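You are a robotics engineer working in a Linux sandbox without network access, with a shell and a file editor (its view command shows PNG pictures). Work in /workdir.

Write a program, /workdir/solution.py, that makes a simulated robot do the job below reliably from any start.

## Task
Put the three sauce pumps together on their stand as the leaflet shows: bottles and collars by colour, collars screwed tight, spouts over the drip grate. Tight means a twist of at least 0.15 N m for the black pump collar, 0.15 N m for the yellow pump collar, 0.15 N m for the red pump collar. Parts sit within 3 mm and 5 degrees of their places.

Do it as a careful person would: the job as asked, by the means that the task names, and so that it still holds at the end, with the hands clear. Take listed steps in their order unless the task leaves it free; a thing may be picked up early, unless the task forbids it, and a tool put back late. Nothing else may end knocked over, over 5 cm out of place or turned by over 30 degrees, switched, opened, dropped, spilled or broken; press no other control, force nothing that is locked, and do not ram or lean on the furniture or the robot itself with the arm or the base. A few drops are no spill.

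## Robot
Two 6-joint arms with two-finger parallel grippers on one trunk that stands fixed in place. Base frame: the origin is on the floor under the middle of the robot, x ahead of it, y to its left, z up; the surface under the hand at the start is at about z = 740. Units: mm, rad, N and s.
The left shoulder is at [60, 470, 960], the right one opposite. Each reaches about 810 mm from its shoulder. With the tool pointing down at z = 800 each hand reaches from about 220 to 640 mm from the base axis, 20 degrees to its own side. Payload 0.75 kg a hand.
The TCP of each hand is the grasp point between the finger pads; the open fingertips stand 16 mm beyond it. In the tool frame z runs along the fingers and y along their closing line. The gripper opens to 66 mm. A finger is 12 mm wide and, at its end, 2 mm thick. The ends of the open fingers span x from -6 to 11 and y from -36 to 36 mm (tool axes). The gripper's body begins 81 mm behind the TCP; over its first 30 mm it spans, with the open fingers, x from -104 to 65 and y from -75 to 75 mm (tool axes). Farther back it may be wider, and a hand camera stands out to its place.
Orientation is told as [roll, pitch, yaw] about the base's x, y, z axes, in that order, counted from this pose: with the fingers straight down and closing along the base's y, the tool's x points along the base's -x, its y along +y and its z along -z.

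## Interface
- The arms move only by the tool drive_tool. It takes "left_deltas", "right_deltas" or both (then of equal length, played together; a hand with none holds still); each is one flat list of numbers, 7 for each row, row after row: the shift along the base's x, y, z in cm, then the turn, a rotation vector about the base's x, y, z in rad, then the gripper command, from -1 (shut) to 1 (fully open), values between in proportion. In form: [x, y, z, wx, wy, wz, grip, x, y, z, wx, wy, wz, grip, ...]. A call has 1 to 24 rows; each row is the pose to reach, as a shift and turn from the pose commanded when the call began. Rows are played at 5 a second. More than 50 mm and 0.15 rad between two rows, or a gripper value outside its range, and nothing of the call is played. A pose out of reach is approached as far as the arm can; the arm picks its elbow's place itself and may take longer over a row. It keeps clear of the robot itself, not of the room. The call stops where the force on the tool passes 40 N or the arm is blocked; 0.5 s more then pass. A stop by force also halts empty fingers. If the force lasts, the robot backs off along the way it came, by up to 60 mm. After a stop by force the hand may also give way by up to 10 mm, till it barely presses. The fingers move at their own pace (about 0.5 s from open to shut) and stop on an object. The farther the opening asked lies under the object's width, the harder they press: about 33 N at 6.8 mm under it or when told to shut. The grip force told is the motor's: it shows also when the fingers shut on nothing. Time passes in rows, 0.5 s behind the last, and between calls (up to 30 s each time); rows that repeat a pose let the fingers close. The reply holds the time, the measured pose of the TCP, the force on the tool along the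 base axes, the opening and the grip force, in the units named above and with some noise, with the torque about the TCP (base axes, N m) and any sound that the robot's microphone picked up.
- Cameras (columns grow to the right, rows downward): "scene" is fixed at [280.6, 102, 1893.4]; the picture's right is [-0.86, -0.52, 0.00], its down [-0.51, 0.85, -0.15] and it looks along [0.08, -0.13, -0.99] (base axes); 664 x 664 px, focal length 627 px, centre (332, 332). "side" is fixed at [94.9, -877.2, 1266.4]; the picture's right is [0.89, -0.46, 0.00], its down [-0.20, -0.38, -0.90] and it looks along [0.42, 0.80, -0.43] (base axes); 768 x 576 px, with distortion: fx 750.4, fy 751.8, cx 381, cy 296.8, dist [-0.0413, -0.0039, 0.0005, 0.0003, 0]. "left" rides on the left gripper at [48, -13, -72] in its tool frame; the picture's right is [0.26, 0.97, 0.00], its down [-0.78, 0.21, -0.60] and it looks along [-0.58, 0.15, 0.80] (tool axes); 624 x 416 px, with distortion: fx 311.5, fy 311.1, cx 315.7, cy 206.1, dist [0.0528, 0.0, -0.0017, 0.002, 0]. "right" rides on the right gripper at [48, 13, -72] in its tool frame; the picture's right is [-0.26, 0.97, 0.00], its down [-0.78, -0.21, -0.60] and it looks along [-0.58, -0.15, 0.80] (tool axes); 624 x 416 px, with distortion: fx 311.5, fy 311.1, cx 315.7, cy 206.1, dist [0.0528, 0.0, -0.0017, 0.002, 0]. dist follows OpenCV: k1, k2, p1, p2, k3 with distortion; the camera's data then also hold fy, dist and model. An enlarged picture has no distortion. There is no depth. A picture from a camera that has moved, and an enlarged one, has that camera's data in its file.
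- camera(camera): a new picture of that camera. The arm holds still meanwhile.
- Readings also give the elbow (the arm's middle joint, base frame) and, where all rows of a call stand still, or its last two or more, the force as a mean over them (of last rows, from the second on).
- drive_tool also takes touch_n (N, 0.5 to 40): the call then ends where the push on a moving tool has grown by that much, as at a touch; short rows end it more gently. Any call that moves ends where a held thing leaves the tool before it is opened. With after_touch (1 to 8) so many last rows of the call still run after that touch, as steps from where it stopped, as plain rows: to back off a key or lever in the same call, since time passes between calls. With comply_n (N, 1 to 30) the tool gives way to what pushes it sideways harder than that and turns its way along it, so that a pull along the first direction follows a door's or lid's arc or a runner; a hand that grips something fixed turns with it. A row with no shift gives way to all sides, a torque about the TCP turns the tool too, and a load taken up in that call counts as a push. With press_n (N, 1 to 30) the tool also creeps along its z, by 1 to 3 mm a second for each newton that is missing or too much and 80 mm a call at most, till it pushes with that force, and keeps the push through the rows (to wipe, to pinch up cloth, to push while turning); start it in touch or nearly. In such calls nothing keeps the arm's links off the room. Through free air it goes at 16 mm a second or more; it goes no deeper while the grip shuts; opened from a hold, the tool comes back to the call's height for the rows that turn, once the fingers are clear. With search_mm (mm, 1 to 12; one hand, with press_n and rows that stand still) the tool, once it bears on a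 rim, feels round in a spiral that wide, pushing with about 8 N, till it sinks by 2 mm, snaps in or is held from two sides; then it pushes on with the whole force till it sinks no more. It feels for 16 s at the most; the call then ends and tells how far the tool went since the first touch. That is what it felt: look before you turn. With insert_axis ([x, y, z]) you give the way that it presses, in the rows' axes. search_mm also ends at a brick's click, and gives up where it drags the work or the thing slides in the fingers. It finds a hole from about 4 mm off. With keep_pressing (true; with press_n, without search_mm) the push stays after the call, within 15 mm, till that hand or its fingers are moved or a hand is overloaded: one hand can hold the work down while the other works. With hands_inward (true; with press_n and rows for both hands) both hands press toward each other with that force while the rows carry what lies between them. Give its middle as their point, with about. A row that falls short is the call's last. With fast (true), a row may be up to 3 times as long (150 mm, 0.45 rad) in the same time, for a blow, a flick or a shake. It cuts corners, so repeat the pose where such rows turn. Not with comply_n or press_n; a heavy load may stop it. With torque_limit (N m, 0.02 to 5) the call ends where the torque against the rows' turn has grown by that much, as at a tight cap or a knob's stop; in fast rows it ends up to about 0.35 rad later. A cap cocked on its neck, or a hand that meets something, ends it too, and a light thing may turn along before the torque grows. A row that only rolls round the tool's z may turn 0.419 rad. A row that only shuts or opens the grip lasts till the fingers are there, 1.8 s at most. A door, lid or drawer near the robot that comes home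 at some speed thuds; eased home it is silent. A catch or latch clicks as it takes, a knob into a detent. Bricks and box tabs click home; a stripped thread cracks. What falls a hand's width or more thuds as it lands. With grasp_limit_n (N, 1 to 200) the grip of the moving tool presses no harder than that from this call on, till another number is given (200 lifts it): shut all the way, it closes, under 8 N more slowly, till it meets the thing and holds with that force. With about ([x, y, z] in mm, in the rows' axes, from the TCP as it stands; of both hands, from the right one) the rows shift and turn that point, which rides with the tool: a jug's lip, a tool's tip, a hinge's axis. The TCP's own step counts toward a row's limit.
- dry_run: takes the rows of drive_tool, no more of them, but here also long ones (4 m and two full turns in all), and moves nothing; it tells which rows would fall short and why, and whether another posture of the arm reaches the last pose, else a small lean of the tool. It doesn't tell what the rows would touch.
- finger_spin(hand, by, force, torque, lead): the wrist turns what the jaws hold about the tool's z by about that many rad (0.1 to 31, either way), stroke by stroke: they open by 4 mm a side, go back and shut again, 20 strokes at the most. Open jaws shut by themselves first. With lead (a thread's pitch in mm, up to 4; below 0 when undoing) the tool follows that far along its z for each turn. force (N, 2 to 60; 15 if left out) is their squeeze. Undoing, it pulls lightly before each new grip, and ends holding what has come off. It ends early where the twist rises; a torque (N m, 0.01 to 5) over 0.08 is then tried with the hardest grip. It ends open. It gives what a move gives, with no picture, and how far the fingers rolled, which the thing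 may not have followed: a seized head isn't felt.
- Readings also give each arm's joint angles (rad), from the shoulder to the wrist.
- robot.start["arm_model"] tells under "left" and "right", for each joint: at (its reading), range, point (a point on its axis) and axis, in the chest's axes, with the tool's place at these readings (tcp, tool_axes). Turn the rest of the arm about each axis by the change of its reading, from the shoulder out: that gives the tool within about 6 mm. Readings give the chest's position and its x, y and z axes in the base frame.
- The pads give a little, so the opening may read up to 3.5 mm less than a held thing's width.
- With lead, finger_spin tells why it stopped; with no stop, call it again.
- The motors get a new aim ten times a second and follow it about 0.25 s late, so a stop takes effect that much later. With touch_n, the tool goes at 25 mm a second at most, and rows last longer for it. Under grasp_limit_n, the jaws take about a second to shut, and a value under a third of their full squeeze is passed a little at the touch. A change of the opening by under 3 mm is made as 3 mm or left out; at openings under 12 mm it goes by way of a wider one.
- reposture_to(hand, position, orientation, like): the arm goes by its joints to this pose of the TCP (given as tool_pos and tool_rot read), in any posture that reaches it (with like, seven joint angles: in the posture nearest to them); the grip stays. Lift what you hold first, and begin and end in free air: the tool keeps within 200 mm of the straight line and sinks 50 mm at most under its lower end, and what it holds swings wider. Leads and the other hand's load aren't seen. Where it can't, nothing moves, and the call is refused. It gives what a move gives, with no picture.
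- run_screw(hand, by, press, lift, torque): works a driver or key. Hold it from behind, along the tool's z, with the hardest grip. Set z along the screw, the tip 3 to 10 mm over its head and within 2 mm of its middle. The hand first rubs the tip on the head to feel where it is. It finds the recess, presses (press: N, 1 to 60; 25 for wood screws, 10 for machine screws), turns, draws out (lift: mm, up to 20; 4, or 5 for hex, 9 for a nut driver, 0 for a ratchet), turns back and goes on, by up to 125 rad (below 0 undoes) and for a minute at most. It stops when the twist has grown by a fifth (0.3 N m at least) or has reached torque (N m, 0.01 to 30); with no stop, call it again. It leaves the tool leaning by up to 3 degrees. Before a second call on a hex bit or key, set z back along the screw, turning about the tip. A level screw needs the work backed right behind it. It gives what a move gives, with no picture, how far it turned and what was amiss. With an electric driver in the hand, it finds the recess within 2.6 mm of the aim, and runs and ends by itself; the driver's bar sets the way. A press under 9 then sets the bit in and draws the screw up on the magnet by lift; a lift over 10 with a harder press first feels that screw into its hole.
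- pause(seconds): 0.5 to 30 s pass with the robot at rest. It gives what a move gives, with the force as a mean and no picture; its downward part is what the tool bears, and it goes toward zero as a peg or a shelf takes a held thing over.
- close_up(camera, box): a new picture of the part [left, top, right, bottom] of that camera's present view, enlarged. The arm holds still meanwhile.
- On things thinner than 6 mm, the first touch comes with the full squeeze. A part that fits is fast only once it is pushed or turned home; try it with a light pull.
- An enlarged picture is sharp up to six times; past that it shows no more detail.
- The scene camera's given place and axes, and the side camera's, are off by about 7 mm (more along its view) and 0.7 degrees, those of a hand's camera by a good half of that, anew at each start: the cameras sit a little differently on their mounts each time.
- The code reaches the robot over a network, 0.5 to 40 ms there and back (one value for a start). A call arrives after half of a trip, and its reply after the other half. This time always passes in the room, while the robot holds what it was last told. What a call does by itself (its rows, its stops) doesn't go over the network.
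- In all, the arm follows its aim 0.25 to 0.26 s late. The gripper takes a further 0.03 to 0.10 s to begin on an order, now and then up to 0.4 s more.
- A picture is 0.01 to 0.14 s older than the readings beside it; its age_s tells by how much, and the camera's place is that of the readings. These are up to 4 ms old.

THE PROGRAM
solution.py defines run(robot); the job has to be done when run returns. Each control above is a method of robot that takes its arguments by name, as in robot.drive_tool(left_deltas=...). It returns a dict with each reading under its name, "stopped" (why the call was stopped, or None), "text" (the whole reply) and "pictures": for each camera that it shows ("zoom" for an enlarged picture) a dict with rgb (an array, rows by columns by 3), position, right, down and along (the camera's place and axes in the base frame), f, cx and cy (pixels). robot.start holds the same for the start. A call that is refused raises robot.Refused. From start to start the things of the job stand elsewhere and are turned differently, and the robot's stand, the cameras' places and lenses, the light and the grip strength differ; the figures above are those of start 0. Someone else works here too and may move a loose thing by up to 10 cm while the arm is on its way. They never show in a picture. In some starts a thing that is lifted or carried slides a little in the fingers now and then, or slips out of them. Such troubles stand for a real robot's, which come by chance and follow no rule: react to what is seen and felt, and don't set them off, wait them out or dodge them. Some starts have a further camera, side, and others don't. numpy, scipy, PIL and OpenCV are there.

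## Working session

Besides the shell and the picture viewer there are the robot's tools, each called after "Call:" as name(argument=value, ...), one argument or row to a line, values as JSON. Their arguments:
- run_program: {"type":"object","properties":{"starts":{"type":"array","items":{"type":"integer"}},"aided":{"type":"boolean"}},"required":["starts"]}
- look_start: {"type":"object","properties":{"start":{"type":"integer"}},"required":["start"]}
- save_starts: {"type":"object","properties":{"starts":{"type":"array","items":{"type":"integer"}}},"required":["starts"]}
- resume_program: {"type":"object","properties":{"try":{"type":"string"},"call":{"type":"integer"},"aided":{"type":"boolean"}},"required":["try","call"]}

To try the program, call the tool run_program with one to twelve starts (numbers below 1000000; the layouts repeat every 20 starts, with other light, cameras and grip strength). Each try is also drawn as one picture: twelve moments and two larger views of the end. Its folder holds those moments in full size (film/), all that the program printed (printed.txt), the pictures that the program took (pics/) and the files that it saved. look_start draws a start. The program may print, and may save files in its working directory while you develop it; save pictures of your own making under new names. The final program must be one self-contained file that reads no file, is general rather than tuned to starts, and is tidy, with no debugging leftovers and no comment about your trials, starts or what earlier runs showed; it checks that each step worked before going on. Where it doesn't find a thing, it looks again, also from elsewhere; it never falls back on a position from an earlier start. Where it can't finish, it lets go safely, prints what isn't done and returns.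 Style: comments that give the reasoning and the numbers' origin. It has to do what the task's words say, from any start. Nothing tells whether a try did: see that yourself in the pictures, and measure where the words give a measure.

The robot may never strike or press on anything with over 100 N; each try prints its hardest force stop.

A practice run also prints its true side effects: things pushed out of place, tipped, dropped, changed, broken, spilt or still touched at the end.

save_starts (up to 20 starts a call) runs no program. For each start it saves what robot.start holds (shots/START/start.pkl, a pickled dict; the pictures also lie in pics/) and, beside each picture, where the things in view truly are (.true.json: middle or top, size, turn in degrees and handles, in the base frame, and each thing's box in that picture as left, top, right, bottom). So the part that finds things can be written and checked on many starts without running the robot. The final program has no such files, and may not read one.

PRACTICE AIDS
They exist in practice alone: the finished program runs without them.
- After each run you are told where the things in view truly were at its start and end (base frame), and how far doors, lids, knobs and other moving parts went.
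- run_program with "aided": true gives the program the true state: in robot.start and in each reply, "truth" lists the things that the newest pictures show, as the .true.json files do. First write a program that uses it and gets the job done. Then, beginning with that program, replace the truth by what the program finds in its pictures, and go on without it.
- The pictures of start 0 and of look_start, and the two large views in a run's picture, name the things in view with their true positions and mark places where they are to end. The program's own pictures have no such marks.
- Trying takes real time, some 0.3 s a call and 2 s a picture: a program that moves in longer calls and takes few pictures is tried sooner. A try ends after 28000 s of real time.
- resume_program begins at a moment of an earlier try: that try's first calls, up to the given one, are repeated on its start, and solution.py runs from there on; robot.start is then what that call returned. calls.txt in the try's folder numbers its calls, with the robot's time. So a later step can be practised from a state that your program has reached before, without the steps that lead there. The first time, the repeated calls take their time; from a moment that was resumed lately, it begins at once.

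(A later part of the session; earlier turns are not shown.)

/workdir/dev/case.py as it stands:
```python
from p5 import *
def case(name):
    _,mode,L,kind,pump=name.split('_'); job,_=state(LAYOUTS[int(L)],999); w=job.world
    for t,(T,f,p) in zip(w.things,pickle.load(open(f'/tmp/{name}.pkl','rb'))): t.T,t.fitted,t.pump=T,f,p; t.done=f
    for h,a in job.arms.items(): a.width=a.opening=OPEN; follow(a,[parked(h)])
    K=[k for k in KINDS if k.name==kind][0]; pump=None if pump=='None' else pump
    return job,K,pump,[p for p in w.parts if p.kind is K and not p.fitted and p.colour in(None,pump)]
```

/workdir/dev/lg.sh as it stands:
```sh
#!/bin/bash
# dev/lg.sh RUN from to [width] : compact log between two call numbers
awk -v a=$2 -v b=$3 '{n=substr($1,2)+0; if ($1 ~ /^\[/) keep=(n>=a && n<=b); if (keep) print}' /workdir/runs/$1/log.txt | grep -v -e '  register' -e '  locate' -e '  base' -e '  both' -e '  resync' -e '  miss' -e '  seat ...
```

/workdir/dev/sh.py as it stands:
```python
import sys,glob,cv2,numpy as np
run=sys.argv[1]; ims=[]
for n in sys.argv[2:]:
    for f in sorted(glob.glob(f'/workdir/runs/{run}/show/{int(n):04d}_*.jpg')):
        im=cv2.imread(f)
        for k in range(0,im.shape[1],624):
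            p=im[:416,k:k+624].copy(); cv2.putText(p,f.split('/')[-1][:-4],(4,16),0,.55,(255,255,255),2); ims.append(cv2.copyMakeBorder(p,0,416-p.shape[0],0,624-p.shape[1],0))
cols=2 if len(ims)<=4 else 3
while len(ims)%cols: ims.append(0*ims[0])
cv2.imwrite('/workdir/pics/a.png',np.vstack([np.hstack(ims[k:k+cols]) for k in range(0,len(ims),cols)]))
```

```bash
cd /workdir && grep -c "True \[0.   0.\|True \[0. 0." runs/052_*/log.txt; dev/lg.sh 052_start96 955 1060 400 | grep -E "sight|down" | sed -e 's/\[(.*\((.*(.*(.*\)/\1/' | cut -c1-170; ls runs/052_start96/show | awk '$1+0>=955 && $1+0<=1010' | grep jpg | tr '\n' ' '; ls runs/052_start89/show | grep bore | grep jpg | tail -3
```

```text
runs/052_start82/log.txt:6
runs/052_start89/log.txt:0
runs/052_start90/log.txt:0
runs/052_start93/log.txt:0
runs/052_start96/log.txt:0
runs/052_start98/log.txt:0
[955] sight spring to seat [ 0.79 -0.35 -46. 1.32 -4.4 0.06] TRUE [([0.4, 31.1, 133.0], -138.0, 9), ([-85.6, 28.6, 89.0], -13.0, 0)]
[960] down 11.8 (-0.8, -0.1, 2.1, -2), (-0.4, 0.1, 1.8, 1), (-0.4, 0.1, 1.8, 5)]
[962] sight spring to seat [ 0.95 0.27 -34.66 2.29 -0.55 -0.03] TRUE [([-0.6, 31.0, 122.0], -141.0, 4), ([-85.6, 28.6, 89.0], -13.0, 0)]
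[965] sight spring to seat [ -0.59 1.6 -54.76 4.46 1.38 0.17] TRUE [([0.4, 30.1, 142.0], -141.0, 4), ([-85.6, 28.6, 89.0], -13.0, 0)]
[970] sight spring to seat [ 1.32 0.09 -43.54 -1.33 0.17 -0.11] TRUE [([-0.6, 30.0, 130.0], -141.0, 6), ([-85.6, 28.6, 89.0], -13.0, 0)]
[977] down 10.6 (-0.1, 0.6, 1.9, 1), (0.1, 0.6, 1.8, 2), (0.2, 0.7, 1.6, 3)]
[979] sight spring to seat [ 1.3 -1.22 -34.85 -3.35 -1.61 -0.11] TRUE [([-0.6, 31.0, 121.0], -141.0, 6), ([-85.6, 28.6, 89.0], -13.0, 0)]
[982] sight spring to seat [ 1.28 0.74 -55.39 -3.31 -2.87 -0.14] TRUE [([0.5, 29.1, 142.0], -141.0, 6), ([-85.6, 28.6, 89.0], -13.0, 0)]
[989] sight spring to seat [ 1.39 0.97 -44.37 2.32 4.35 -0.01] TRUE [([-0.6, 30.0, 130.0], -141.0, 3), ([-85.6, 28.6, 89.0], -13.0, 0)]
[995] down 10.1 (-1.5, -0.3, 4.1, 0), (0.2, 0.8, 3.2, 0), (0.6, 1.2, 3.1, 2)]
[997] sight spring to seat [ 0.16 -0.05 -36.35 2.64 -0.61 0.07] TRUE [([0.3, 32.1, 122.0], -141.0, 7), ([-85.6, 28.6, 89.0], -13.0, 0)]
[1000] sight spring to seat [ 0.75 -0.57 -54.33 -0.69 -0.86 0.32] TRUE [([0.4, 31.1, 142.0], -141.0, 7), ([-85.6, 28.6, 89.0], -13.0, 0)]
[1006] sight spring to seat [ 1.04 0.72 -43.44 2.53 -4.17 -0.21] TRUE [([-0.6, 31.0, 131.0], -141.0, 6), ([-85.6, 28.6, 89.0], -13.0, 0)]
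[1013] down 10.8 (1.4, -0.4, 0.5, 0), (1.5, -0.1, 0.9, 2), (1.5, 0.1, 0.8, 4)]
[1015] sight spring to seat [ 0.04 -0.25 -33.56 -0.83 3.25 0.02] TRUE [([0.3, 32.1, 122.0], -141.0, 3), ([-85.6, 28.6, 89.0], -13.0, 0)]
[1018] sight spring to seat [ 2.18 -3.49 -55.11 -0.44 3.82 0.01] TRUE [([-2.8, 33.9, 143.0], -141.0, 3), ([-85.6, 28.6, 89.0], -13.0, 0)]
[1024] sight spring to seat [ -0.21 -1.01 -45.12 -0.81 -0.86 -0.16] TRUE [([0.4, 31.1, 130.0], -141.0, 6), ([-85.6, 28.6, 89.0], -13.0, 0)]
[1031] down 11.1 (0.2, 0.2, 2.4, 5), (0.7, 0.4, 2.1, 7), (0.7, 0.4, 2.1, 8)]
[1033] sight spring to seat [ 0.65 0.39 -34.25 0.96 -0.43 -0.08] TRUE [([-0.6, 31.0, 121.0], -143.0, 7), ([-85.6, 28.6, 89.0], -13.0, 0)]
[1036] sight spring to seat [ 1.57 1.03 -54.28 0.73 -2.79 -0.08] TRUE [([0.4, 30.1, 142.0], -143.0, 7), ([-85.6, 28.6, 89.0], -13.0, 0)]
[1041] sight spring to seat [ 2.24 0.03 -43.96 1.45 0.42 0.12] TRUE [([-1.6, 30.0, 131.0], -143.0, 4), ([-85.6, 28.6, 89.0], -13.0, 0)]
[1054] down 1.1 (0.0, -0.2, -8.8, 1), (0.2, -0.1, -8.8, 2), (0.4, 0.1, -8.9, 4)]
[1056] sight spring to seat [ -0.19 0.3 -24.3 -0.55 2.75 0.02] TRUE [([0.4, 30.1, 112.0], -143.0, 5), ([-85.6, 28.6, 89.0], -13.0, 0)]
0955_locate.jpg 0962_locate.jpg 0965_locate.jpg 0970_locate.jpg 0979_locate.jpg 0982_locate.jpg 0989_locate.jpg 0997_locate.jpg 1000_locate.jpg 1006_locate.jpg 0802_bore_black.jpg
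0803_bore_yellow.jpg
0804_bore_red.jpg
```

```bash
cd /workdir && python3 dev/sh.py 052_start96 970 979 989 1006; cp pics/a.png pics/b.png; ls runs/052_start82/show | grep bore | grep jpg | tail -3; python3 - <<'E'
import cv2,glob,numpy as np
fs=sorted(glob.glob('/workdir/runs/052_start82/show/*bore*.jpg'))[-6:]+sorted(glob.glob('/workdir/runs/052_start89/show/*bore*.jpg'))[:3]
ims=[cv2.resize(cv2.imread(f),(300,300)) for f in fs]
cv2.imwrite('/workdir/pics/a.png',np.vstack([np.hstack(ims[k:k+3]) for k in (0,3,6)]))
E
```

```text
0712_bore_black.jpg
0713_bore_yellow.jpg
0714_bore_red.jpg
```

View /workdir/pics/b.png

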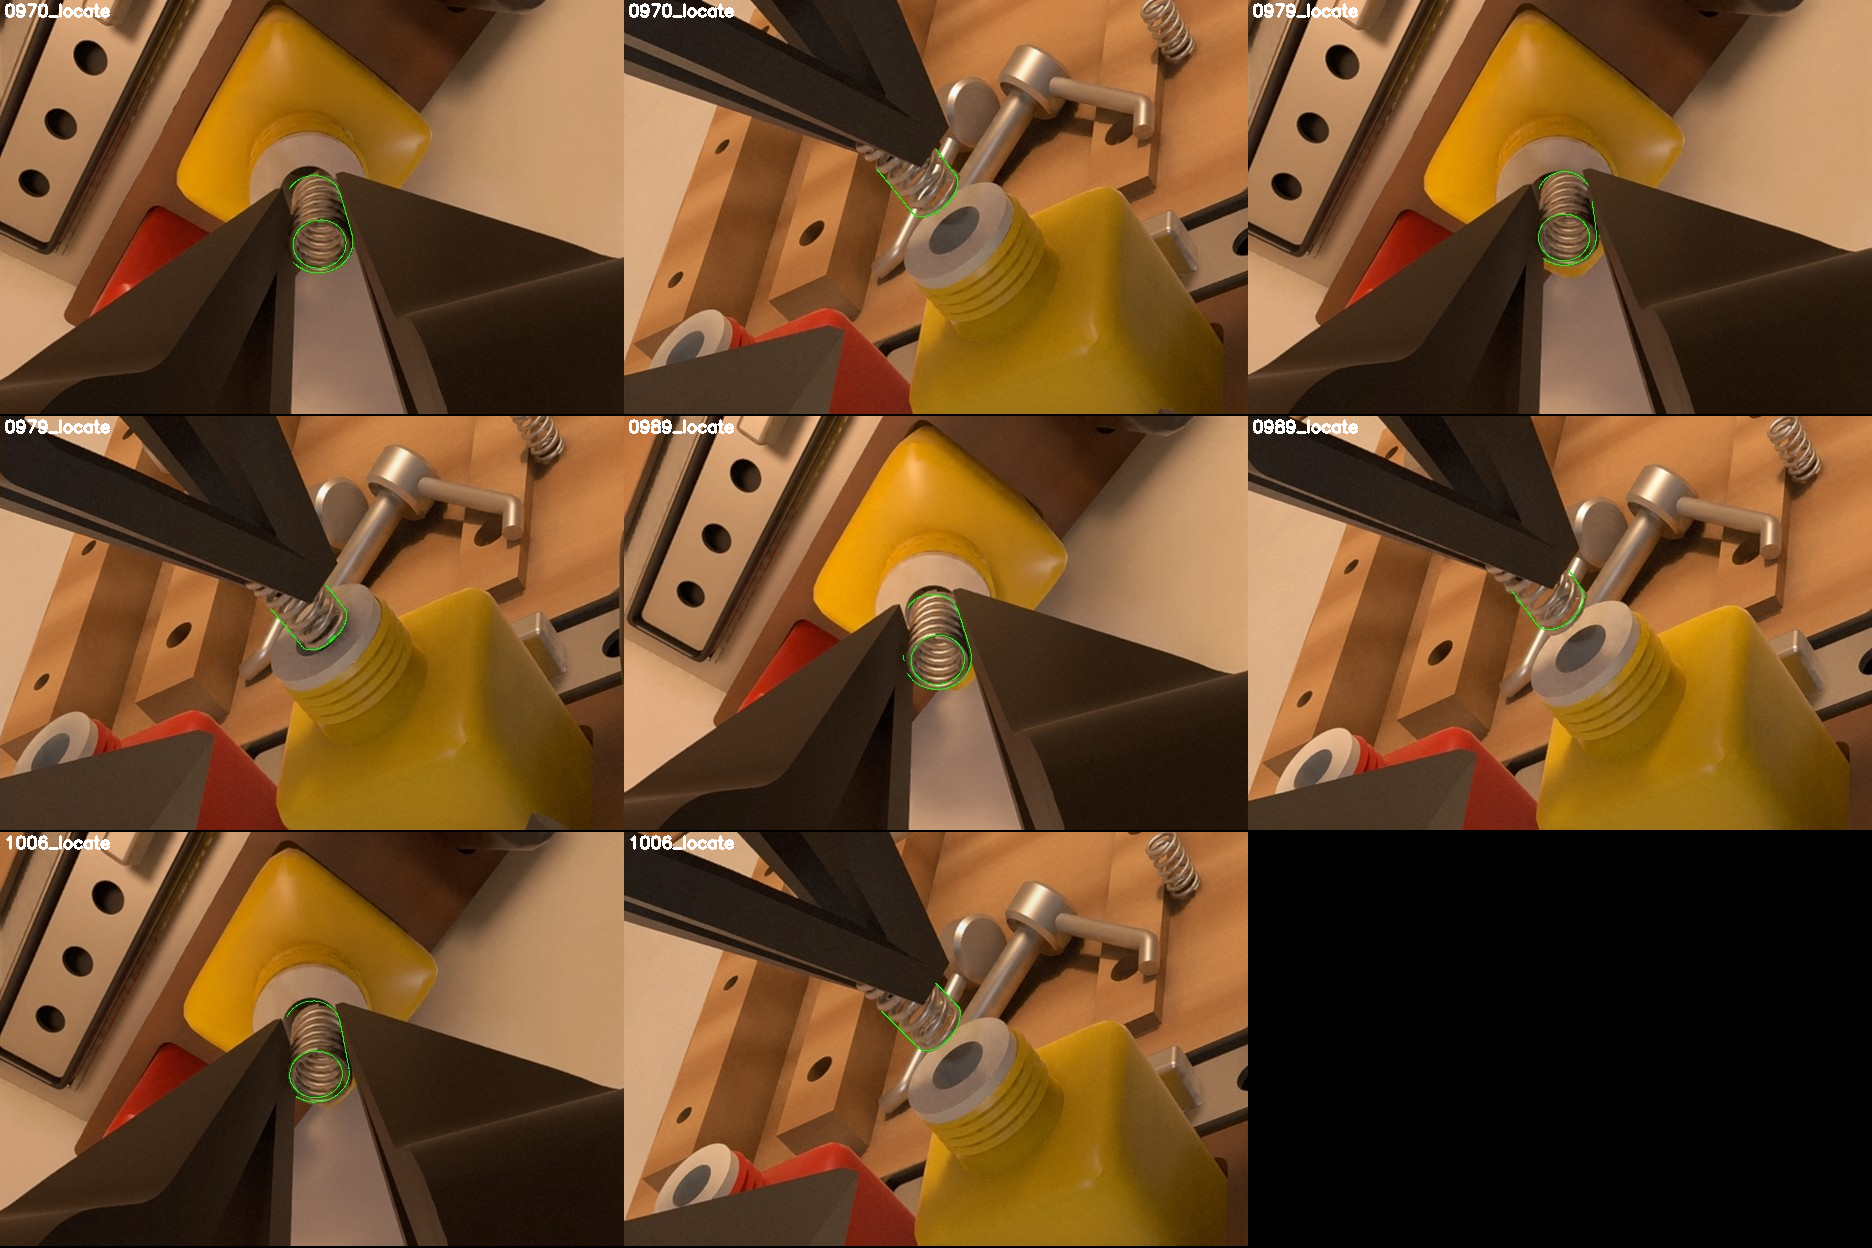

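View /workdir/pics/a.png

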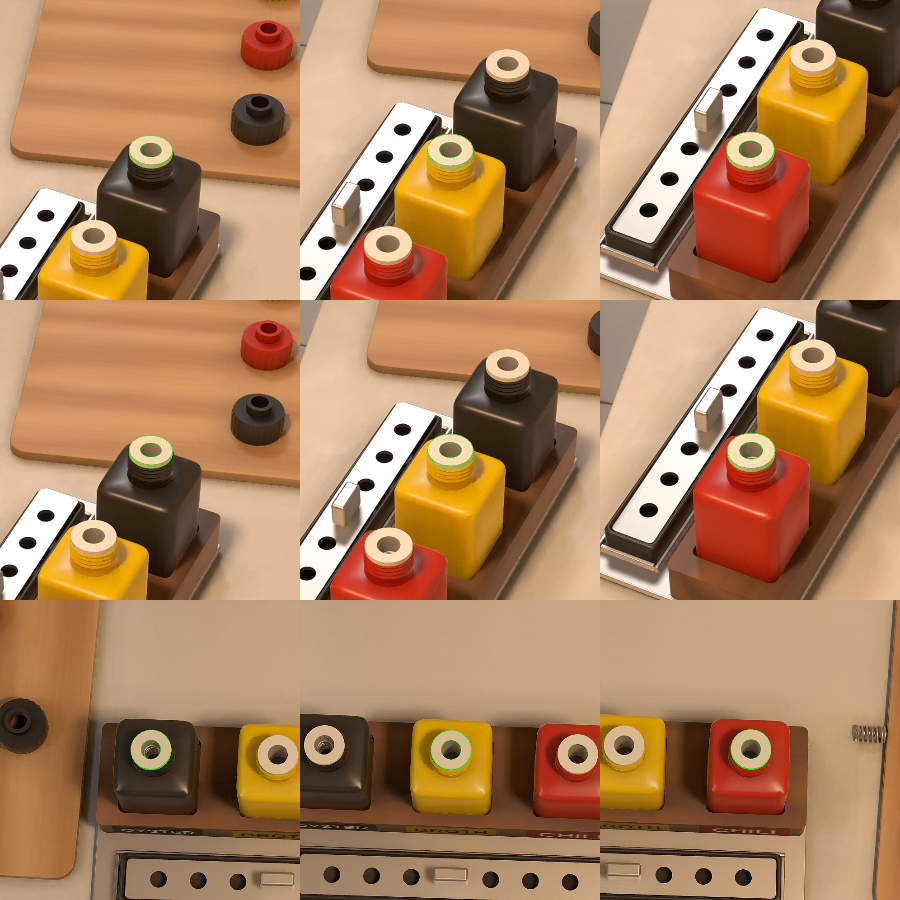

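```bash
cd /workdir && dev/lg.sh 052_start93 290 380 170 | grep -v -e identify -e tie -e survey; dev/lg.sh 052_start89 870 935 120 | grep -E "turn|check|TROUB" | cut -c1-90; cat dev/why2.py; python3 dev/sh.py 052_start93 $(ls runs/052_start93/show | cut -c1-4 | sort -u | awk '$1+0>=345 && $1+0<=380' | tr '\n' ' ')
```

```text
[290] down 25.7 [(-1.4, 2.8, 11.8, 1), (-1.2, 1.6, 7.8, -1), (-0.5, 0.2, 6.2, 0), (0.9, -1.9, 4.2, 0), (-0.8, 0.4, 0.9, 0), (-1.2, 1.2, -1.0, 0), (0.3, -0.2, -2.1, 1), (0
[295] sight black bottle to seat [ 0.07 0.6 -25.21 1.41 0.24 0.63] TRUE [([-85.5, 28.5, 81.0], 268.0, 1)]
[295] depth 2.7
[301] sight black bottle to seat [ -0.6 -0.93 -50.46 1.77 0.55 1.18] TRUE [([-84.5, 29.5, 110.0], 268.0, 1)]
[310] sight black bottle to seat [ 1.06 1.65 -35.1 0.44 -0.39 0.22] TRUE [([-83.5, 28.5, 90.0], 269.0, 1)]
[326] down 0.5 [(-1.1, -1.6, 7.1, 0), (-1.4, 0.3, 3.9, -1), (0.2, 0.4, 1.5, 0), (0.5, 0.2, 0.3, 0), (-0.3, 0.6, -0.6, 1), (-0.1, 0.5, -3.1, 1), (-0.3, 0.9, -6.7, 0), (-0.
[331] sight black bottle to seat [ 1.39 -0.26 -2.67 -0.62 -2.21 -0.04] TRUE [([-83.5, 29.5, 57.0], 269.0, 1)]
[331] depth 25.4
[331] CHECKPOINT in 331
[340] check black bottle 0.54 [ 1.02 0.73 -0.25 0.54 -0.67 0.77] TRUE [([-85.5, 29.5, 57.0], 269.0, 0)]
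[340] CHECKPOINT bottle-black 340
[340] plans [None]
[348] look yellow bottle left 2 0.36 [657.89 187.87 765.72] [-0.08 -1. 0. ] [-0.46 -3.09 -6.02 -2.03 3.25 -0.61]
[348] take yellow bottle left cost 6.46 tool [647.08 145.72 774.3 ] [ 0.65 0.08 -0.76] grasp [ 8.58 7.2 93.91] 49.0 0.0
[352] recheck yellow bottle 0.05 [-2.95 1.53 -0.57 0.07 0.03 -0.52]
[352] TROUBLE fit_part the yellow bottle is not where it was seen ['fit_part', 'advance', 'fetch', 'regrasp', 'take', 'recheck', 'miss']
[370] plans [None]
[377] look yellow bottle left 2 0.52 [680.8 104.33 766.1 ] [-0.09 -1. -0. ] [-1.63 -2.23 -2.02 -0.18 0.68 0.36]
[377] TROUBLE fit_part no hand can take the yellow bottle as it lies ['fit_part', 'advance', 'fetch', 'regrasp', 'hindrance']
[879] turn False -1.31 0.06 [0.01] 36.3 False
[880] turn False -0.01 0.09 [0.01] 36.3 False
[881] turn False 1.29 0.12 [0.01] 36.3 False
[882] turn False 2.59 0.05 [0.01] 36.3 False
[886] check collar 0.56 [ 1.02 -0.35 3.28 -0.75 -2.68 19.9 ] TRUE [([-84.5, 29.5, 110.0], 
[897] turn False -1.31 0.1 [0.01] 37.0 False
[898] turn False -0.03 0.34 [0.03] 37.0 False
[899] turn True 0.09 0.21 [0.01] 36.6 False
[900] turn True 0.18 0.26 [0.02] 36.3 False
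[901] turn True 0.28 0.23 [0.02] 35.9 False
[902] turn True 0.38 0.17 [0.02] 36.3 False
[903] turn True 0.49 0.09 [0.01] 35.5 False
[904] turn False 0.74 -0.09 [0.] 32.6 True
[904] TROUBLE fit_part the fingers slipped off the collar ['fit_part', 'advance', 'screw',
[926] check collar 0.59 [ 0.98 -0.73 1.89 -1.98 -0.47 19.88] TRUE [([-85.5, 29.5, 109.0], 
from case import *
import collections
def why(job,part,care=0.5):
    P=job.planner; w=job.world
    print(part.name,part.middle.round(),part.T[:3,2],'low',lowest(part.shape,part.T))
    tools,grasps,widths,spreads,own=P.ways_in(part.kind,part.T,2); around=P.obstacles(part); lying=clearance([(part.shape,part.T)],around,0)
    for arm in job.arms.values():
      e0=P.effort(arm,tools,spreads,[],care=care)+own; e1=P.effort(arm,tools,spreads,around,care=care)+own; c=collections.Counter()
      print(' ',arm.hand,'kin',collections.Counter(widths[np.isfinite(e0)].tolist()),'sieve',np.isfinite(e1).sum())
      for g in sample(e1,300):
        op=min(spreads[g]+6,66); t=tools[g]
        if not P.hand_fits(arm,t,widths[g],around,care): r='closed:'+str([x.name for x in w.things if x.T is not None and x is not part and not P.hand_fits(arm,t,widths[g],[(x.shape,x.T)],care)][:2])
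        elif clearance([(part.shape,t@inverse(grasps[g]))],around,0)<=lying-2: r='turn'
        elif not P.hand_fits(arm,t,op,around,care): r='open'
        elif not all(P.hand_fits(arm,backed(t,b),op,around,care) for b in (12,28,45)): r='way'
        elif not all(P.hand_fits(arm,backed(t,b),op,[(part.shape,part.T)],care) for b in (0,12,28,45)): r='own'
        else: r='GOOD'
        c[r,float(widths[g])]+=1
      print('  ',sorted(c.items()))
for name in sys.argv[1:]:
    job,K,pump,parts=case('case_'+name); print('==',name)
    for p in parts: why(job,p)
```

View /workdir/pics/a.png

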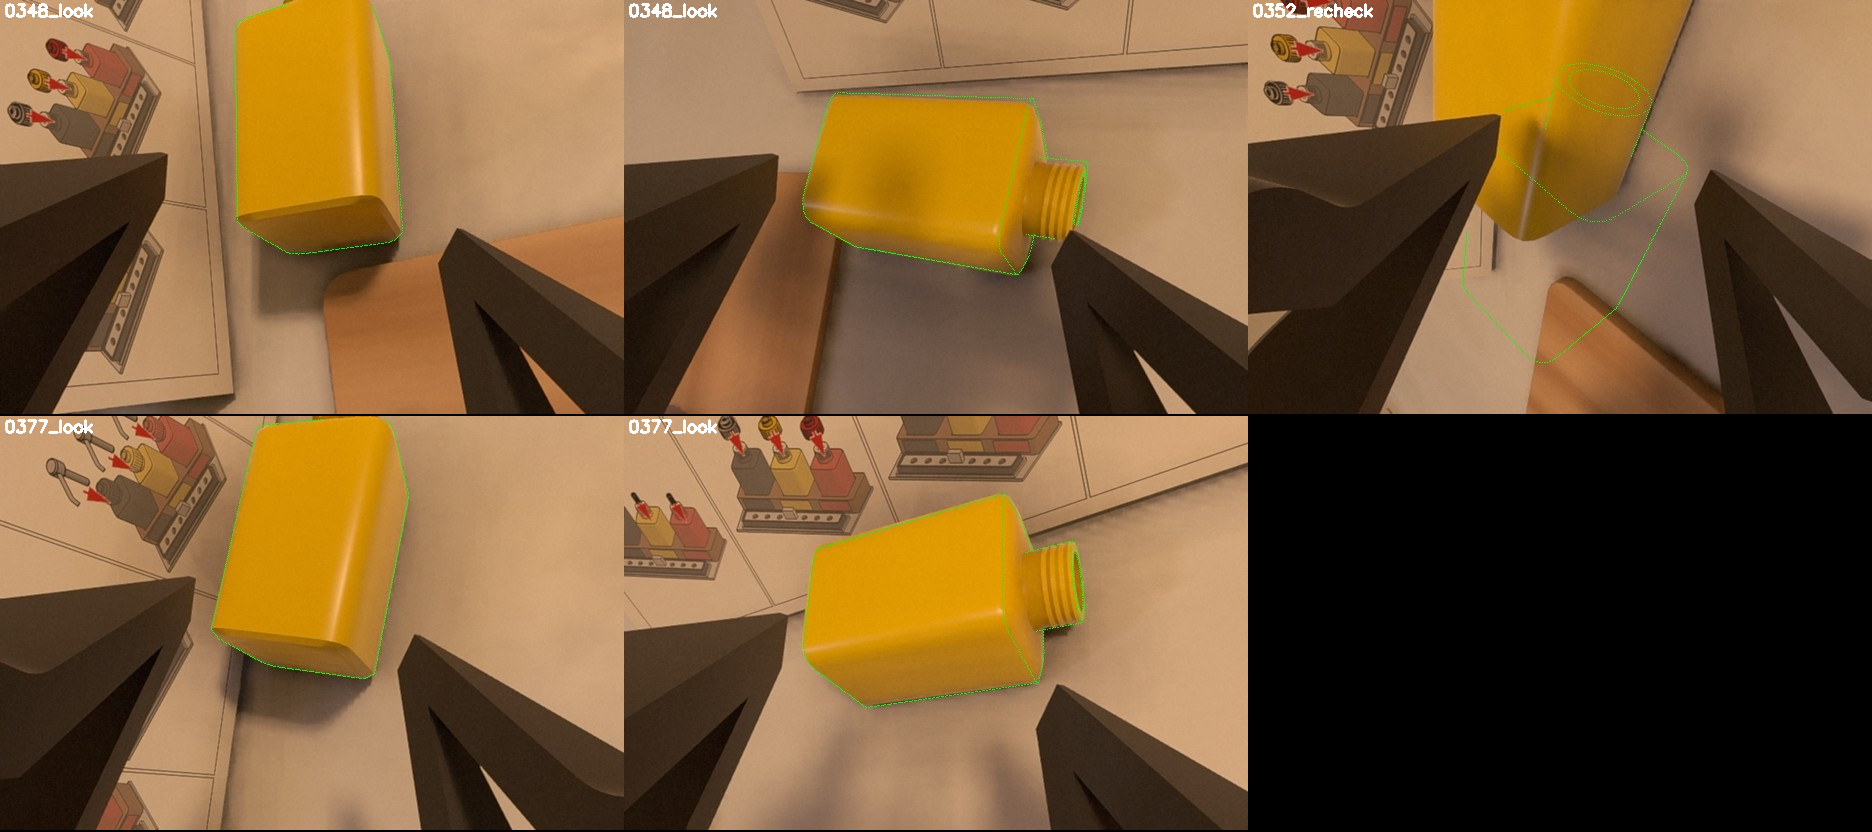

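```bash
cd /workdir && cp -r src old/src_ctx11 && cat dev/ed.py build.sh && dev/lg.sh 052_start89 60 86 170 && grep -E '^#(7[0-9]|8[0-2]) ' runs/052_start89/trace.txt | cut -c1-140; grep -E '^#(12[4-9]|13[0-6]) ' runs/052_start96/trace.txt | cut -c1-140; dev/lg.sh 052_start96 139 175 150
```

```text
def sub(f,a,b):
    f='/workdir/src/'+f; s=open(f).read(); assert s.count(a)==1,(f,s.count(a),a); open(f,'w').write(s.replace(a,b))
def between(f,a,b,new):
    "replace from the start of a up to (not including) b"
    f='/workdir/src/'+f; s=open(f).read(); assert s.count(a)==1,(f,s.count(a),a); i=s.index(a); j=s.index(b,i+1) if b else len(s); open(f,'w').write(s[:i]+new+s[j:])
#!/bin/bash
# ./build.sh            -> final solution.py (dev lines stripped); ./build.sh exp.py -> dev solution with experiment
cd /workdir
cat src/*.py dev/devtools.py > dev/lib.py
if [ -z "$1" ]; then python3 dev/strip.py > solution.py; else cat dev/lib.py "$@" > solution.py; fi
python3 -m py_compile solution.py && rm -rf __pycache__
[60] width 35.1 of 36
[65] observer 3.8553434367265265
[65] CHECKPOINT above 65
[69] sight gutter to seat [ 2.76 -1.81 -24.99 -0.79 -1.5 0.14] TRUE [([-2.0, -45.0, 39.0], 180.0, 3)]
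[72] sight gutter to seat [ 2.74 -2.84 -13.84 -0.54 -1.24 0.08] TRUE [([-4.0, -46.0, 29.0], 180.0, 2)]
[73] hook [ 0.28 -0.09 -11.01 0.88 -0.46 0.14]
[79] slid [ -0.82 6.82 -11.8 -1.98 0.83 0.21] 35.5
[79] CHECKPOINT in 79
[85] check gutter 0.49 [-2.17 0.49 3.11 -0.23 -5.52 -0.59] TRUE [([-0.0, -52.0, 18.0], 180.0, 11)]
[85] TROUBLE fit_part the gutter is not down in its place ['fit_part', 'advance', 'insert', 'put_in', 'check']
#70 t132.4 drive_tool {'left_deltas': 1} l:[454.7, 44.4, 785.2] F[4.9, -4.4, 2.0] w35.1  []
#71 t132.4 close_up {'camera': 'left'}   
#72 t132.4 close_up {'camera': 'right'}   
#73 t133.5 drive_tool {'left_deltas': 1} l:[455.6, 44.9, 782.4] F[-7.2, 7.9, 1.9] w35.1  []
#74 t134.7 drive_tool {'left_deltas': 1, 'grasp_limit_n': 5} l:[455.3, 44.5, 782.4] F[-11.3, 11.7, 1.7] w35.9  []
#75 t135.5 drive_tool {'left_deltas': 1} l:[455.6, 45.4, 780.6] F[-12.6, 13.0, 1.2] w35.9  []
#76 t136.2 drive_tool {'left_deltas': 1} l:[455.9, 44.4, 779.0] F[-13.3, 14.2, 2.8] w35.9  []
#77 t137.0 drive_tool {'left_deltas': 1} l:[457.3, 42.8, 777.7] F[-10.5, 13.0, 3.6] w35.5  []
#78 t137.9 drive_tool {'left_deltas': 2} l:[457.7, 42.5, 777.6] F[11.3, -12.0, -3.2] w35.5  []
#79 t139.2 drive_tool {'left_deltas': 4} l:[456.2, 33.9, 783.3] F[-9.3, 11.2, -1.6] w35.5  []
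#80 t140.2 drive_tool {'left_deltas': 2} l:[450.8, 39.3, 775.9] F[14.5, -16.5, -3.4] w35.5  []
#81 t141.1 drive_tool {'left_deltas': 1, 'grasp_limit_n': 200} l:[451.4, 40.3, 775.9] F[12.3, -15.2, -4.4] w41.8  []
#82 t144.1 drive_tool {'left_deltas': 12} l:[451.7, 37.9, 783.5] F[-8.9, 8.8, -1.3] w41.8  []
#124 t186.2 drive_tool {'left_deltas': 1} l:[415.4, -34.5, 784.3] F[-8.4, 17.5, 1.7] w35.0  []
#125 t186.9 drive_tool {'left_deltas': 1} l:[416.4, -34.6, 782.7] F[-10.9, 18.8, 3.6] w35.0  []
#126 t187.7 drive_tool {'left_deltas': 1} l:[416.9, -35.2, 780.9] F[-6.1, 9.8, 2.1] w35.0  []
#127 t188.4 drive_tool {'left_deltas': 1} l:[416.5, -34.1, 778.0] F[-6.5, 11.4, 3.7] w35.0  []
#128 t189.8 drive_tool {'left_deltas': 1, 'grasp_limit_n': 5} l:[416.5, -34.0, 777.6] F[-0.9, 1.4, 2.7] w35.8  []
#129 t190.7 drive_tool {'left_deltas': 1} l:[417.1, -34.7, 777.1] F[-10.2, 16.9, 4.8] w35.8  []
#130 t191.4 drive_tool {'left_deltas': 1} l:[417.1, -35.1, 776.7] F[0.5, 0.8, 2.9] w35.8  []
#131 t192.1 drive_tool {'left_deltas': 1} l:[416.8, -34.8, 774.8] F[-0.4, 2.0, 4.6] w35.8  []
#132 t192.8 drive_tool {'left_deltas': 1} l:[416.5, -36.2, 772.7] F[3.0, -5.8, 3.4] w35.8  []
#133 t193.6 drive_tool {'left_deltas': 1} l:[416.4, -36.2, 772.3] F[-4.8, 7.3, 5.4] w35.8  []
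#134 t195.4 drive_tool {'left_deltas': 4} l:[413.6, -31.9, 768.7] F[14.0, -24.3, 1.5] w36.0  []
#135 t196.7 drive_tool {'left_deltas': 1, 'grasp_limit_n': 200} l:[413.6, -33.2, 769.2] F[0.4, -2.8, 0.2] w42.0  []
#136 t199.6 drive_tool {'left_deltas': 12} l:[407.1, -31.8, 769.3] F[-11.6, 18.4, 3.9] w42.0  []
[139] check gutter 0.63 [ 0.74 -0.96 1.95 -1.22 -1. -0.5 ] TRUE [([2.5, -43.2, 17.0], 180.0, 1)]
[139] TROUBLE fit_part the gutter is not down in its place ['fit_part', 'advance', 'insert', 'put_in', 'check']
[157] survey stand:0.63 rack:0.71 board:0.4 gutter:0.0 grate:0.85 black bottle:0.4 yellow bottle:0.52 red bottle:0.49 black collar:0.68 yellow collar:
[157] plans [('right', 1.14)]
[162] identify [0.44 0.44 0.43 0.43 0.4 0.4 0.35 0.35]
[162] look gutter right 2 0.44 [421.09 -38.52 748.67] [-0.03 -0.04 1. ] [ 0.63 7.65 -7.82 3.26 -0.97 -0.08]
[162] tie [0. 0. 0.] 0.0 [-0.18 0.05 -1.64]
[162] take gutter right cost 3.11 tool [423.55 -39.73 766.7 ] [ 0.01 0.04 -1. ] grasp [ 3.14 0. 26.47] 42.0 0.0
[164] recheck gutter 0.36 [-1.12 -5.04 1.54 -0.79 0.16 0.16]
[169] TROUBLE fit_part the fingers are held back 10 mm before the gutter ['fit_part', 'advance', 'fetch', 'regrasp', 'take']
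```

```bash
cd /workdir && cat dev/p5.py dev/case.py; cat src/a_geometry.py | sed -n 1,185p
```

```text
"""kinematic dry run: p5.py mode layouts...   mode: 0 as is, s<dx>,<dy> stand moved, r<seed> random part moves"""
from off import *
import multiprocessing as mp, time, types, io, traceback
LOG=[]; TRIES=int(os.environ.get('TRIES',3))
def follow(self,corners,pace=1,opening=None,**o):
    self.motors=corners[-1]-self.offsets; self.lag=np.zeros(6); self.moves=getattr(self,'moves',0)+1
    if not self.load: self.width=self.opening
def close_in(self,T,*a,**k):
    p=self.line(T)
    if p is None: raise Trouble('close_in out of reach')
    follow(self,p); return 0.0
def grip(self,opening,**o): self.opening=opening; self.width=opening if opening else getattr(self,'want',10)-1
Arm.follow=follow; Arm.close_in=close_in; Arm.grip=grip; Arm.make_sure=lambda s:None; Arm.nudge=lambda *a,**k:None
Arm.read=lambda s,r:None
Arm.picture=lambda s,*a:types.SimpleNamespace(eye=(s.tool@s.mount)[:3,3],hand=s.hand,move=lambda M:None)
def together(m):
    for a,c in m.items(): follow(a,c)
lib.follow_together=together
World.identify=lambda s,t,p,o:(0.5,t.T); World.tie=lambda s,t,T:(np.zeros(3),0.5); lib.matched=lambda k,T,*a:(0.5,T); lib.show=lambda *a:None; lib.checkpoint=lambda *a,**k:None
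def note(*w):
    if w[0]=='TROUBLE': LOG.append(f'!{w[2]}' if isinstance(w[2],Trouble) else traceback.format_exc())
    if w[0] in('hindrance',) or w[0]=='handier' and w[1][0]>w[1][1]: LOG.append(str(w))
    if w[0]=='stand to': LOG.append(f'stand{np.round(w[2][:2]).astype(int).tolist()}{w[4] or ""}')
lib.note=note
def survey(s):
    s.planner.park(*s.arms.values())
    for t in s.world.things:
        if t.lost: t.lost=False; t.T=shifted(t.T,Z*2) if t is not s.world.stand else t.T
Job.survey=survey; Job.recheck=lambda *a:None
take0=Job.take
def take(s,plan,p):
    plan.arm.want=plan.width; take0(s,plan,p); LOG.append(f'askew{57*norm(gap(plan.entry,plan.grasp)[3:]):.0f}') if norm(gap(plan.entry,plan.grasp)[3:])>.1 else 0; LOG.append(f'rim') if plan.width in(3,14.7) else 0; s.costs.append((round(float(plan.cost),1),plan.thing.name))
Job.take=take
reg0=Job.regrasp
def regrasp(s,part,*a,**k): LOG.append('re '+part.name); reg0(s,part,*a,**k)
Job.regrasp=regrasp
set0=Job.set_down
def set_down(s,arm,T):
    p=arm.load; set0(s,arm,T); U,_,V=np.linalg.svd(p.T[:3,:3]); p.T[:3,:3]=U@V; LOG.append(f'{arm.hand[0]}>{np.int_(p.middle[:2]).tolist()}{"|" if abs(T[2,2])>.9 else "-"}'.replace(' ',''))
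Job.set_down=set_down
draw0=Job.draw_stand
def draw(s,T): LOG.append('leg'); b=s.world.stand.T; draw0(s,T); [setattr(p,'T',s.world.stand.T@inverse(b)@p.T) for p in s.world.parts if p.fitted]
Job.draw_stand=draw
Job.registered=lambda s,l,*a:-l.tool[2,2]>0.3
def put_in(s,arm,lookers,pump,seat,foot):
    part=arm.load; kind=part.kind
    if len(lookers)<2: LOG.append(f'{len(lookers)} lookers for {part.name}')
    for l,q in lookers:
        if q is not None:
            try: s.planner.travel(l,q)
            except NoWay as e: LOG.append(f'noway looker {part.name}')
    arm.close_in(shifted(seat,Z*(kind.mouth-kind.entry))@arm.grasp)
    s.let_go(arm); part.T=seat; s.accept(part,pump,seat)
Job.put_in=put_in
def screw(s,c):
    neck=s.world.seat(COLLAR,c.pump)[:3,3]; arm=s.nearer_arm(neck,54); s.planner.travel(arm,plumb(arm,neck+Z*33,-2.6))
    for roll in (-2.6,0,2.3):
        q=plumb(arm,neck+Z*7,roll)
        if not workable(q,-0.03): raise Trouble('screw reach')
    c.done=True
Job.screw=screw
def aim(s,h): h.T=s.world.seat(HEAD,h.pump); h.done=True
Job.aim_spout=aim
def look_around(s,t): raise Trouble('not found '+t.name)
Job.look_around=look_around
def moved(w,t,d):
    T=shifted(t.T,np.r_[d,0])
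    if t is not w.stand: T=w.rested(t,T,np.r_[apply(T,t.shape.middle)[:2],1e5])
    ok=clearance([(t.shape,T)],w.shapes(t),0,0)>-1.3 and lowest(t.shape,T)<TABLE+10 and apply(inverse(w.front)@T,t.shape.middle)[0]>25
    if ok: t.T=T
    return ok
def one(arg):
    mode,L=arg; LOG.clear(); job,_=state(LAYOUTS[L],999); w=job.world; job.costs=[]; job.robot=types.SimpleNamespace(pause=lambda **k:None); t0=time.process_time()
    if os.path.exists(f'/workdir/dev/surv/surv{L}.pkl'):
        for t,(T,g,sc) in zip(w.things,pickle.load(open(f'/workdir/dev/surv/surv{L}.pkl','rb'))): t.T,t.guesses,t.score=T,g,sc
    truth=load(f'/workdir/runs/{LAYOUTS[L]}/tiles.pkl')['truth']; off=(np.subtract([i for i in truth if i['name']=='sauce stand'][0]['centre'],w.stand.middle))*[1,1,0]
    for t in w.parts:
        c=[i for i in truth if i['name']==truthname(t)]
        if t.T is None or not c: continue
        i=min(c,key=lambda i:norm(np.subtract(i['centre'],t.middle)[:2])); T=t.T
        if norm(np.subtract(i['centre'],t.middle)[:2])>35: continue
        if i['tilt']<3 or (t.kind is SPRING and i['tilt']>177):
            T=pose(R=frame(Z,T[:3,0])); t.T=shifted(T,np.subtract(i['centre'],off)-apply(T,t.shape.middle))
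        elif t.kind is SPRING and abs(i['tilt']-90)<5:
            T=levelled(t.kind,pose(R=frame(T[:3,2]*[1,1,0],Z))); t.T=shifted(T,np.subtract(i['centre'],off)-apply(T,t.shape.middle))
    w.find_front(from_above(load(f'/workdir/runs/{LAYOUTS[L]}/tiles.pkl')['tiles'],EVERYWHERE[0]-30,EVERYWHERE[1]+30,1.0))
    for h,a in job.arms.items(): a.width=a.opening=OPEN; follow(a,[parked(h)])
    if mode[0]=='s':
        if not moved(w,w.stand,[float(x) for x in mode[1:].split(',')]): return f'{L} -'
    if mode[0]=='r':
        g=np.random.default_rng([int(mode[1:]),L])
        for t in w.parts:
            if t.T is not None and g.random()<0.5: any(moved(w,t,g.uniform(50,100)*rz(g.uniform(0,6.3))[:2,0]) for _ in range(10))
    head=f'{L} stand {w.stand.T[:2,3].round()} {np.degrees(heading(w.stand.T[:3,0])):.0f}'
    def tries(f,*a):
        for k in range(TRIES):
            try:
                job.planner.mishaps=k
                if k: job.free_hands(keep=k%3); job.survey()
                return f(*a) or True
            except Exception as e: note('TROUBLE',0,e)
    for kind,pump in STEPS[:3 if mode[0]=='s' else 99]:
        if not tries(job.fit_part,kind,pump):
            LOG.append(f'FAILED {kind.name} {pump}')
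            for a in job.arms.values(): a.load=None
            p=[p for p in w.parts if p.kind is kind and not p.fitted and p.colour in(None,pump)]
            if not p: continue
            p=p[0]
            pickle.dump([(t.T,t.fitted,t.pump) for t in w.things],open(f'/tmp/case_{mode}_{L}_{kind.name}_{pump}.pkl','wb'))
            if p.T is not None: LOG.append(f'at {p.middle.round()} {p.T[:3,2]}')
            p.T=w.seat(kind,pump); p.fitted=p.done=True; p.pump=pump
    short=[k+(f' x{n}' if n>1 else '') for k,n in ((k,len(list(g))) for k,g in itertools.groupby(LOG))]
    return f"{head} {time.process_time()-t0:.0f}s reach {job.reach_to_necks(w.stand.T):.0f} {sorted(job.costs)[-2:]} "+'; '.join(short)
if __name__=='__main__':
    with mp.Pool(2) as p:
        for s in p.imap(one,[(m,int(a)) for m in sys.argv[1].split('/') for a in sys.argv[2:] or range(20)]): print(s,flush=True)
from p5 import *
def case(name):
    _,mode,L,kind,pump=name.split('_'); job,_=state(LAYOUTS[int(L)],999); w=job.world
    for t,(T,f,p) in zip(w.things,pickle.load(open(f'/tmp/{name}.pkl','rb'))): t.T,t.fitted,t.pump=T,f,p; t.done=f
    for h,a in job.arms.items(): a.width=a.opening=OPEN; follow(a,[parked(h)])
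    K=[k for k in KINDS if k.name==kind][0]; pump=None if pump=='None' else pump
    return job,K,pump,[p for p in w.parts if p.kind is K and not p.fitted and p.colour in(None,pump)]
import contextlib
import dataclasses
import functools
import itertools

import cv2
import numpy as np
from scipy.optimize import least_squares
from scipy.spatial import ConvexHull
from scipy.spatial.transform import Rotation

cv2.setNumThreads(1)

# ---------------------------------------------------------------------------
# Poses are 4 x 4 matrices in the base frame; lengths in mm, angles in rad.
# ---------------------------------------------------------------------------

X, Y, Z = np.eye(3)
DOWN = np.diag([-1.0, 1.0, -1.0])  # the tool's axes at orientation [0, 0, 0]
TABLE = 740.0                      # height of the table top, from the robot's description
rad = np.radians
norm = np.linalg.norm


class Trouble(Exception):
    """A step did not work; the message says what was seen or felt."""


class NoWay(Trouble):
    """An arm has not been moved, because no way was clear."""


def unit(v):
    v = np.asarray(v, float)
    return v / np.maximum(norm(v, axis=-1, keepdims=True), 1e-12)


def rotation(vector):
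    return cv2.Rodrigues(np.asarray(vector, float))[0]


def rotvec(R):
    return Rotation.from_matrix(R).as_rotvec()


def rx(a):
    c, s = np.cos(a), np.sin(a)
    return np.array([[1, 0, 0], [0, c, -s], [0, s, c]])


def ry(a):
    c, s = np.cos(a), np.sin(a)
    return np.array([[c, 0, s], [0, 1, 0], [-s, 0, c]])


def rz(a):
    c, s = np.cos(a), np.sin(a)
    return np.array([[c, -s, 0], [s, c, 0], [0, 0, 1]])


def pose(p=(0, 0, 0), R=np.eye(3)):
    T = np.eye(4)
    T[:3, :3], T[:3, 3] = R, p
    return T


def inverse(T):
    return pose(-T[:3, :3].T @ T[:3, 3], T[:3, :3].T)


def apply(T, points):
    return np.asarray(points) @ T[:3, :3].T + T[:3, 3]


def shifted(T, by):
    T = T.copy()
    T[..., :3, 3] += by
    return T


def backed(T, distance):
    """A tool pose drawn back along the fingers."""
    return shifted(T, -distance * T[..., :3, 2])


def nudged(T, step):
    """T shifted by step[:3] and turned about its own origin by step[3:] (base axes)."""
    return pose(T[:3, 3] + step[:3], rotation(step[3:]) @ T[:3, :3])


def turn_about(point, R):
    return pose(point - R @ point, R)


def gap(A, B):
    """The step that takes pose A to pose B."""
    return np.r_[B[:3, 3] - A[:3, 3], rotvec(B[:3, :3] @ A[:3, :3].T)]


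def frame(z, x):
    """Axes with this z, and with x as near to the given one as can be."""
    z = unit(z)
    y = unit(np.cross(z, x))
    return np.stack([np.cross(y, z), y, z], -1)


def angle(a, b):
    return np.arccos(np.clip(unit(a) @ unit(b), -1, 1))


def heading(v):
    return np.arctan2(v[1], v[0])


def wrap(a, period=2 * np.pi):
    return (a + period / 2) % period - period / 2


# ---------------------------------------------------------------------------
# Kinematics. The lengths and ranges are those of robot.start["arm_model"].
# Joint vectors leave out the fixed third reading, and the left arm's mirrored
# joints are negated, so that one set of formulas serves both arms.
# ---------------------------------------------------------------------------

SIDE = {"left": 1, "right": -1}
MIRROR = {"left": np.array([-1, 1, 1, -1, 1, -1]), "right": np.ones(6)}
SHOULDER = {hand: np.array([60.0, 470.0 * s, 960.0]) for hand, s in SIDE.items()}
UPPER_ARM = np.array([59.55, 0.0, 300.0])
FOREARM, HAND = 300.0, 199.8
# The waist could turn farther, but past 1.95 rad the arm would meet the mast behind it.
LOWEST = np.array([-1.85, -1.815, 0.035, -3.054, -1.833, -3.054])
HIGHEST = np.array([1.85, 1.222, 3.107, 3.054, 2.199, 3.054])
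WRIST_TO_TOOL = ry(np.pi / 2)


def links(base, q):
    """The poses of the forearm (at the elbow, x along it) and of the tool, for a shoulder at base."""
    R = rz(q[0]) @ ry(q[1])
    forearm = pose(base + R @ UPPER_ARM, R @ ry(q[2] - np.pi / 2))
    R = forearm[:3, :3] @ rx(q[3]) @ ry(q[4]) @ rx(q[5])
    return forearm, pose(apply(forearm, X * FOREARM) + R[:, 0] * HAND, R @ WRIST_TO_TOOL)


def forward(base, q):
    return links(base, q)[1]


def posture(base, T):
    """The joint vectors, elbow up and wrist bent down, for tool poses; NaN out of reach."""
    wrist = T[..., :3, 3] - T[..., :3, 2] * HAND - base
    out, span, upper = norm(wrist[..., :2], axis=-1), norm(wrist, axis=-1), norm(UPPER_ARM)
    span = np.where((span > 60) & (span < upper + FOREARM - 1), span, np.nan)
    rise = np.arctan2(wrist[..., 2], out) + np.arccos((upper**2 + span**2 - FOREARM**2) / (2 * upper * span))
    pitch = np.arctan2(upper * np.sin(rise) - wrist[..., 2], out - upper * np.cos(rise))
    waist, shoulder = np.arctan2(wrist[..., 1], wrist[..., 0]), np.arctan2(UPPER_ARM[2], UPPER_ARM[0]) - rise
    along = np.stack([np.cos(waist) * np.cos(pitch), np.sin(waist) * np.cos(pitch), -np.sin(pitch)], -1)
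    across = np.stack([-np.sin(waist), np.cos(waist), 0 * waist], -1)
    M = np.stack([along, across, np.cross(along, across)], -2) @ T[..., :3, :3] @ WRIST_TO_TOOL.T
    return np.stack([waist, shoulder, pitch - shoulder + np.pi / 2, np.arctan2(M[..., 1, 0], -M[..., 2, 0]),
                     np.arccos(np.clip(M[..., 0, 0], -1, 1)), np.arctan2(M[..., 0, 1], M[..., 0, 2])], -1)


def posture_near(base, T, like):
    return like + wrap(posture(base, T) - like)


def jacobian(q, point=(0, 0, 0)):
    """How a point of the tool shifts, and how the tool turns, with each joint."""
    T = forward(0, q) @ pose(point)
    return np.column_stack([gap(T, forward(0, q + 1e-5 * d) @ pose(point)) / 1e-5 for d in np.eye(6)])


def workable(q, spare=0.08):
    """Inside the ranges, and clear of the stretched elbow and of the straight wrist,
    where small moves of the tool need large ones of the joints."""
    return (np.all((q > LOWEST + spare) & (q < HIGHEST - spare), -1)
            & (q[..., 2] > 0.36 + spare) & (q[..., 4] > 0.17 + spare))


def strain(q, spare=0.12):
    """A cost that grows toward those bounds, and with a twisted wrist."""
    twists = np.abs(q[..., [3, 5]])
    cost = (3 * np.maximum(0.85 - q[..., 2], 0) + 3 * np.maximum(0.6 - q[..., 4], 0)
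            + 2 * np.maximum(twists - 2.5, 0).sum(-1) + twists @ [0.1, 0.03])
    return np.where(workable(q, spare), cost, np.inf)
```

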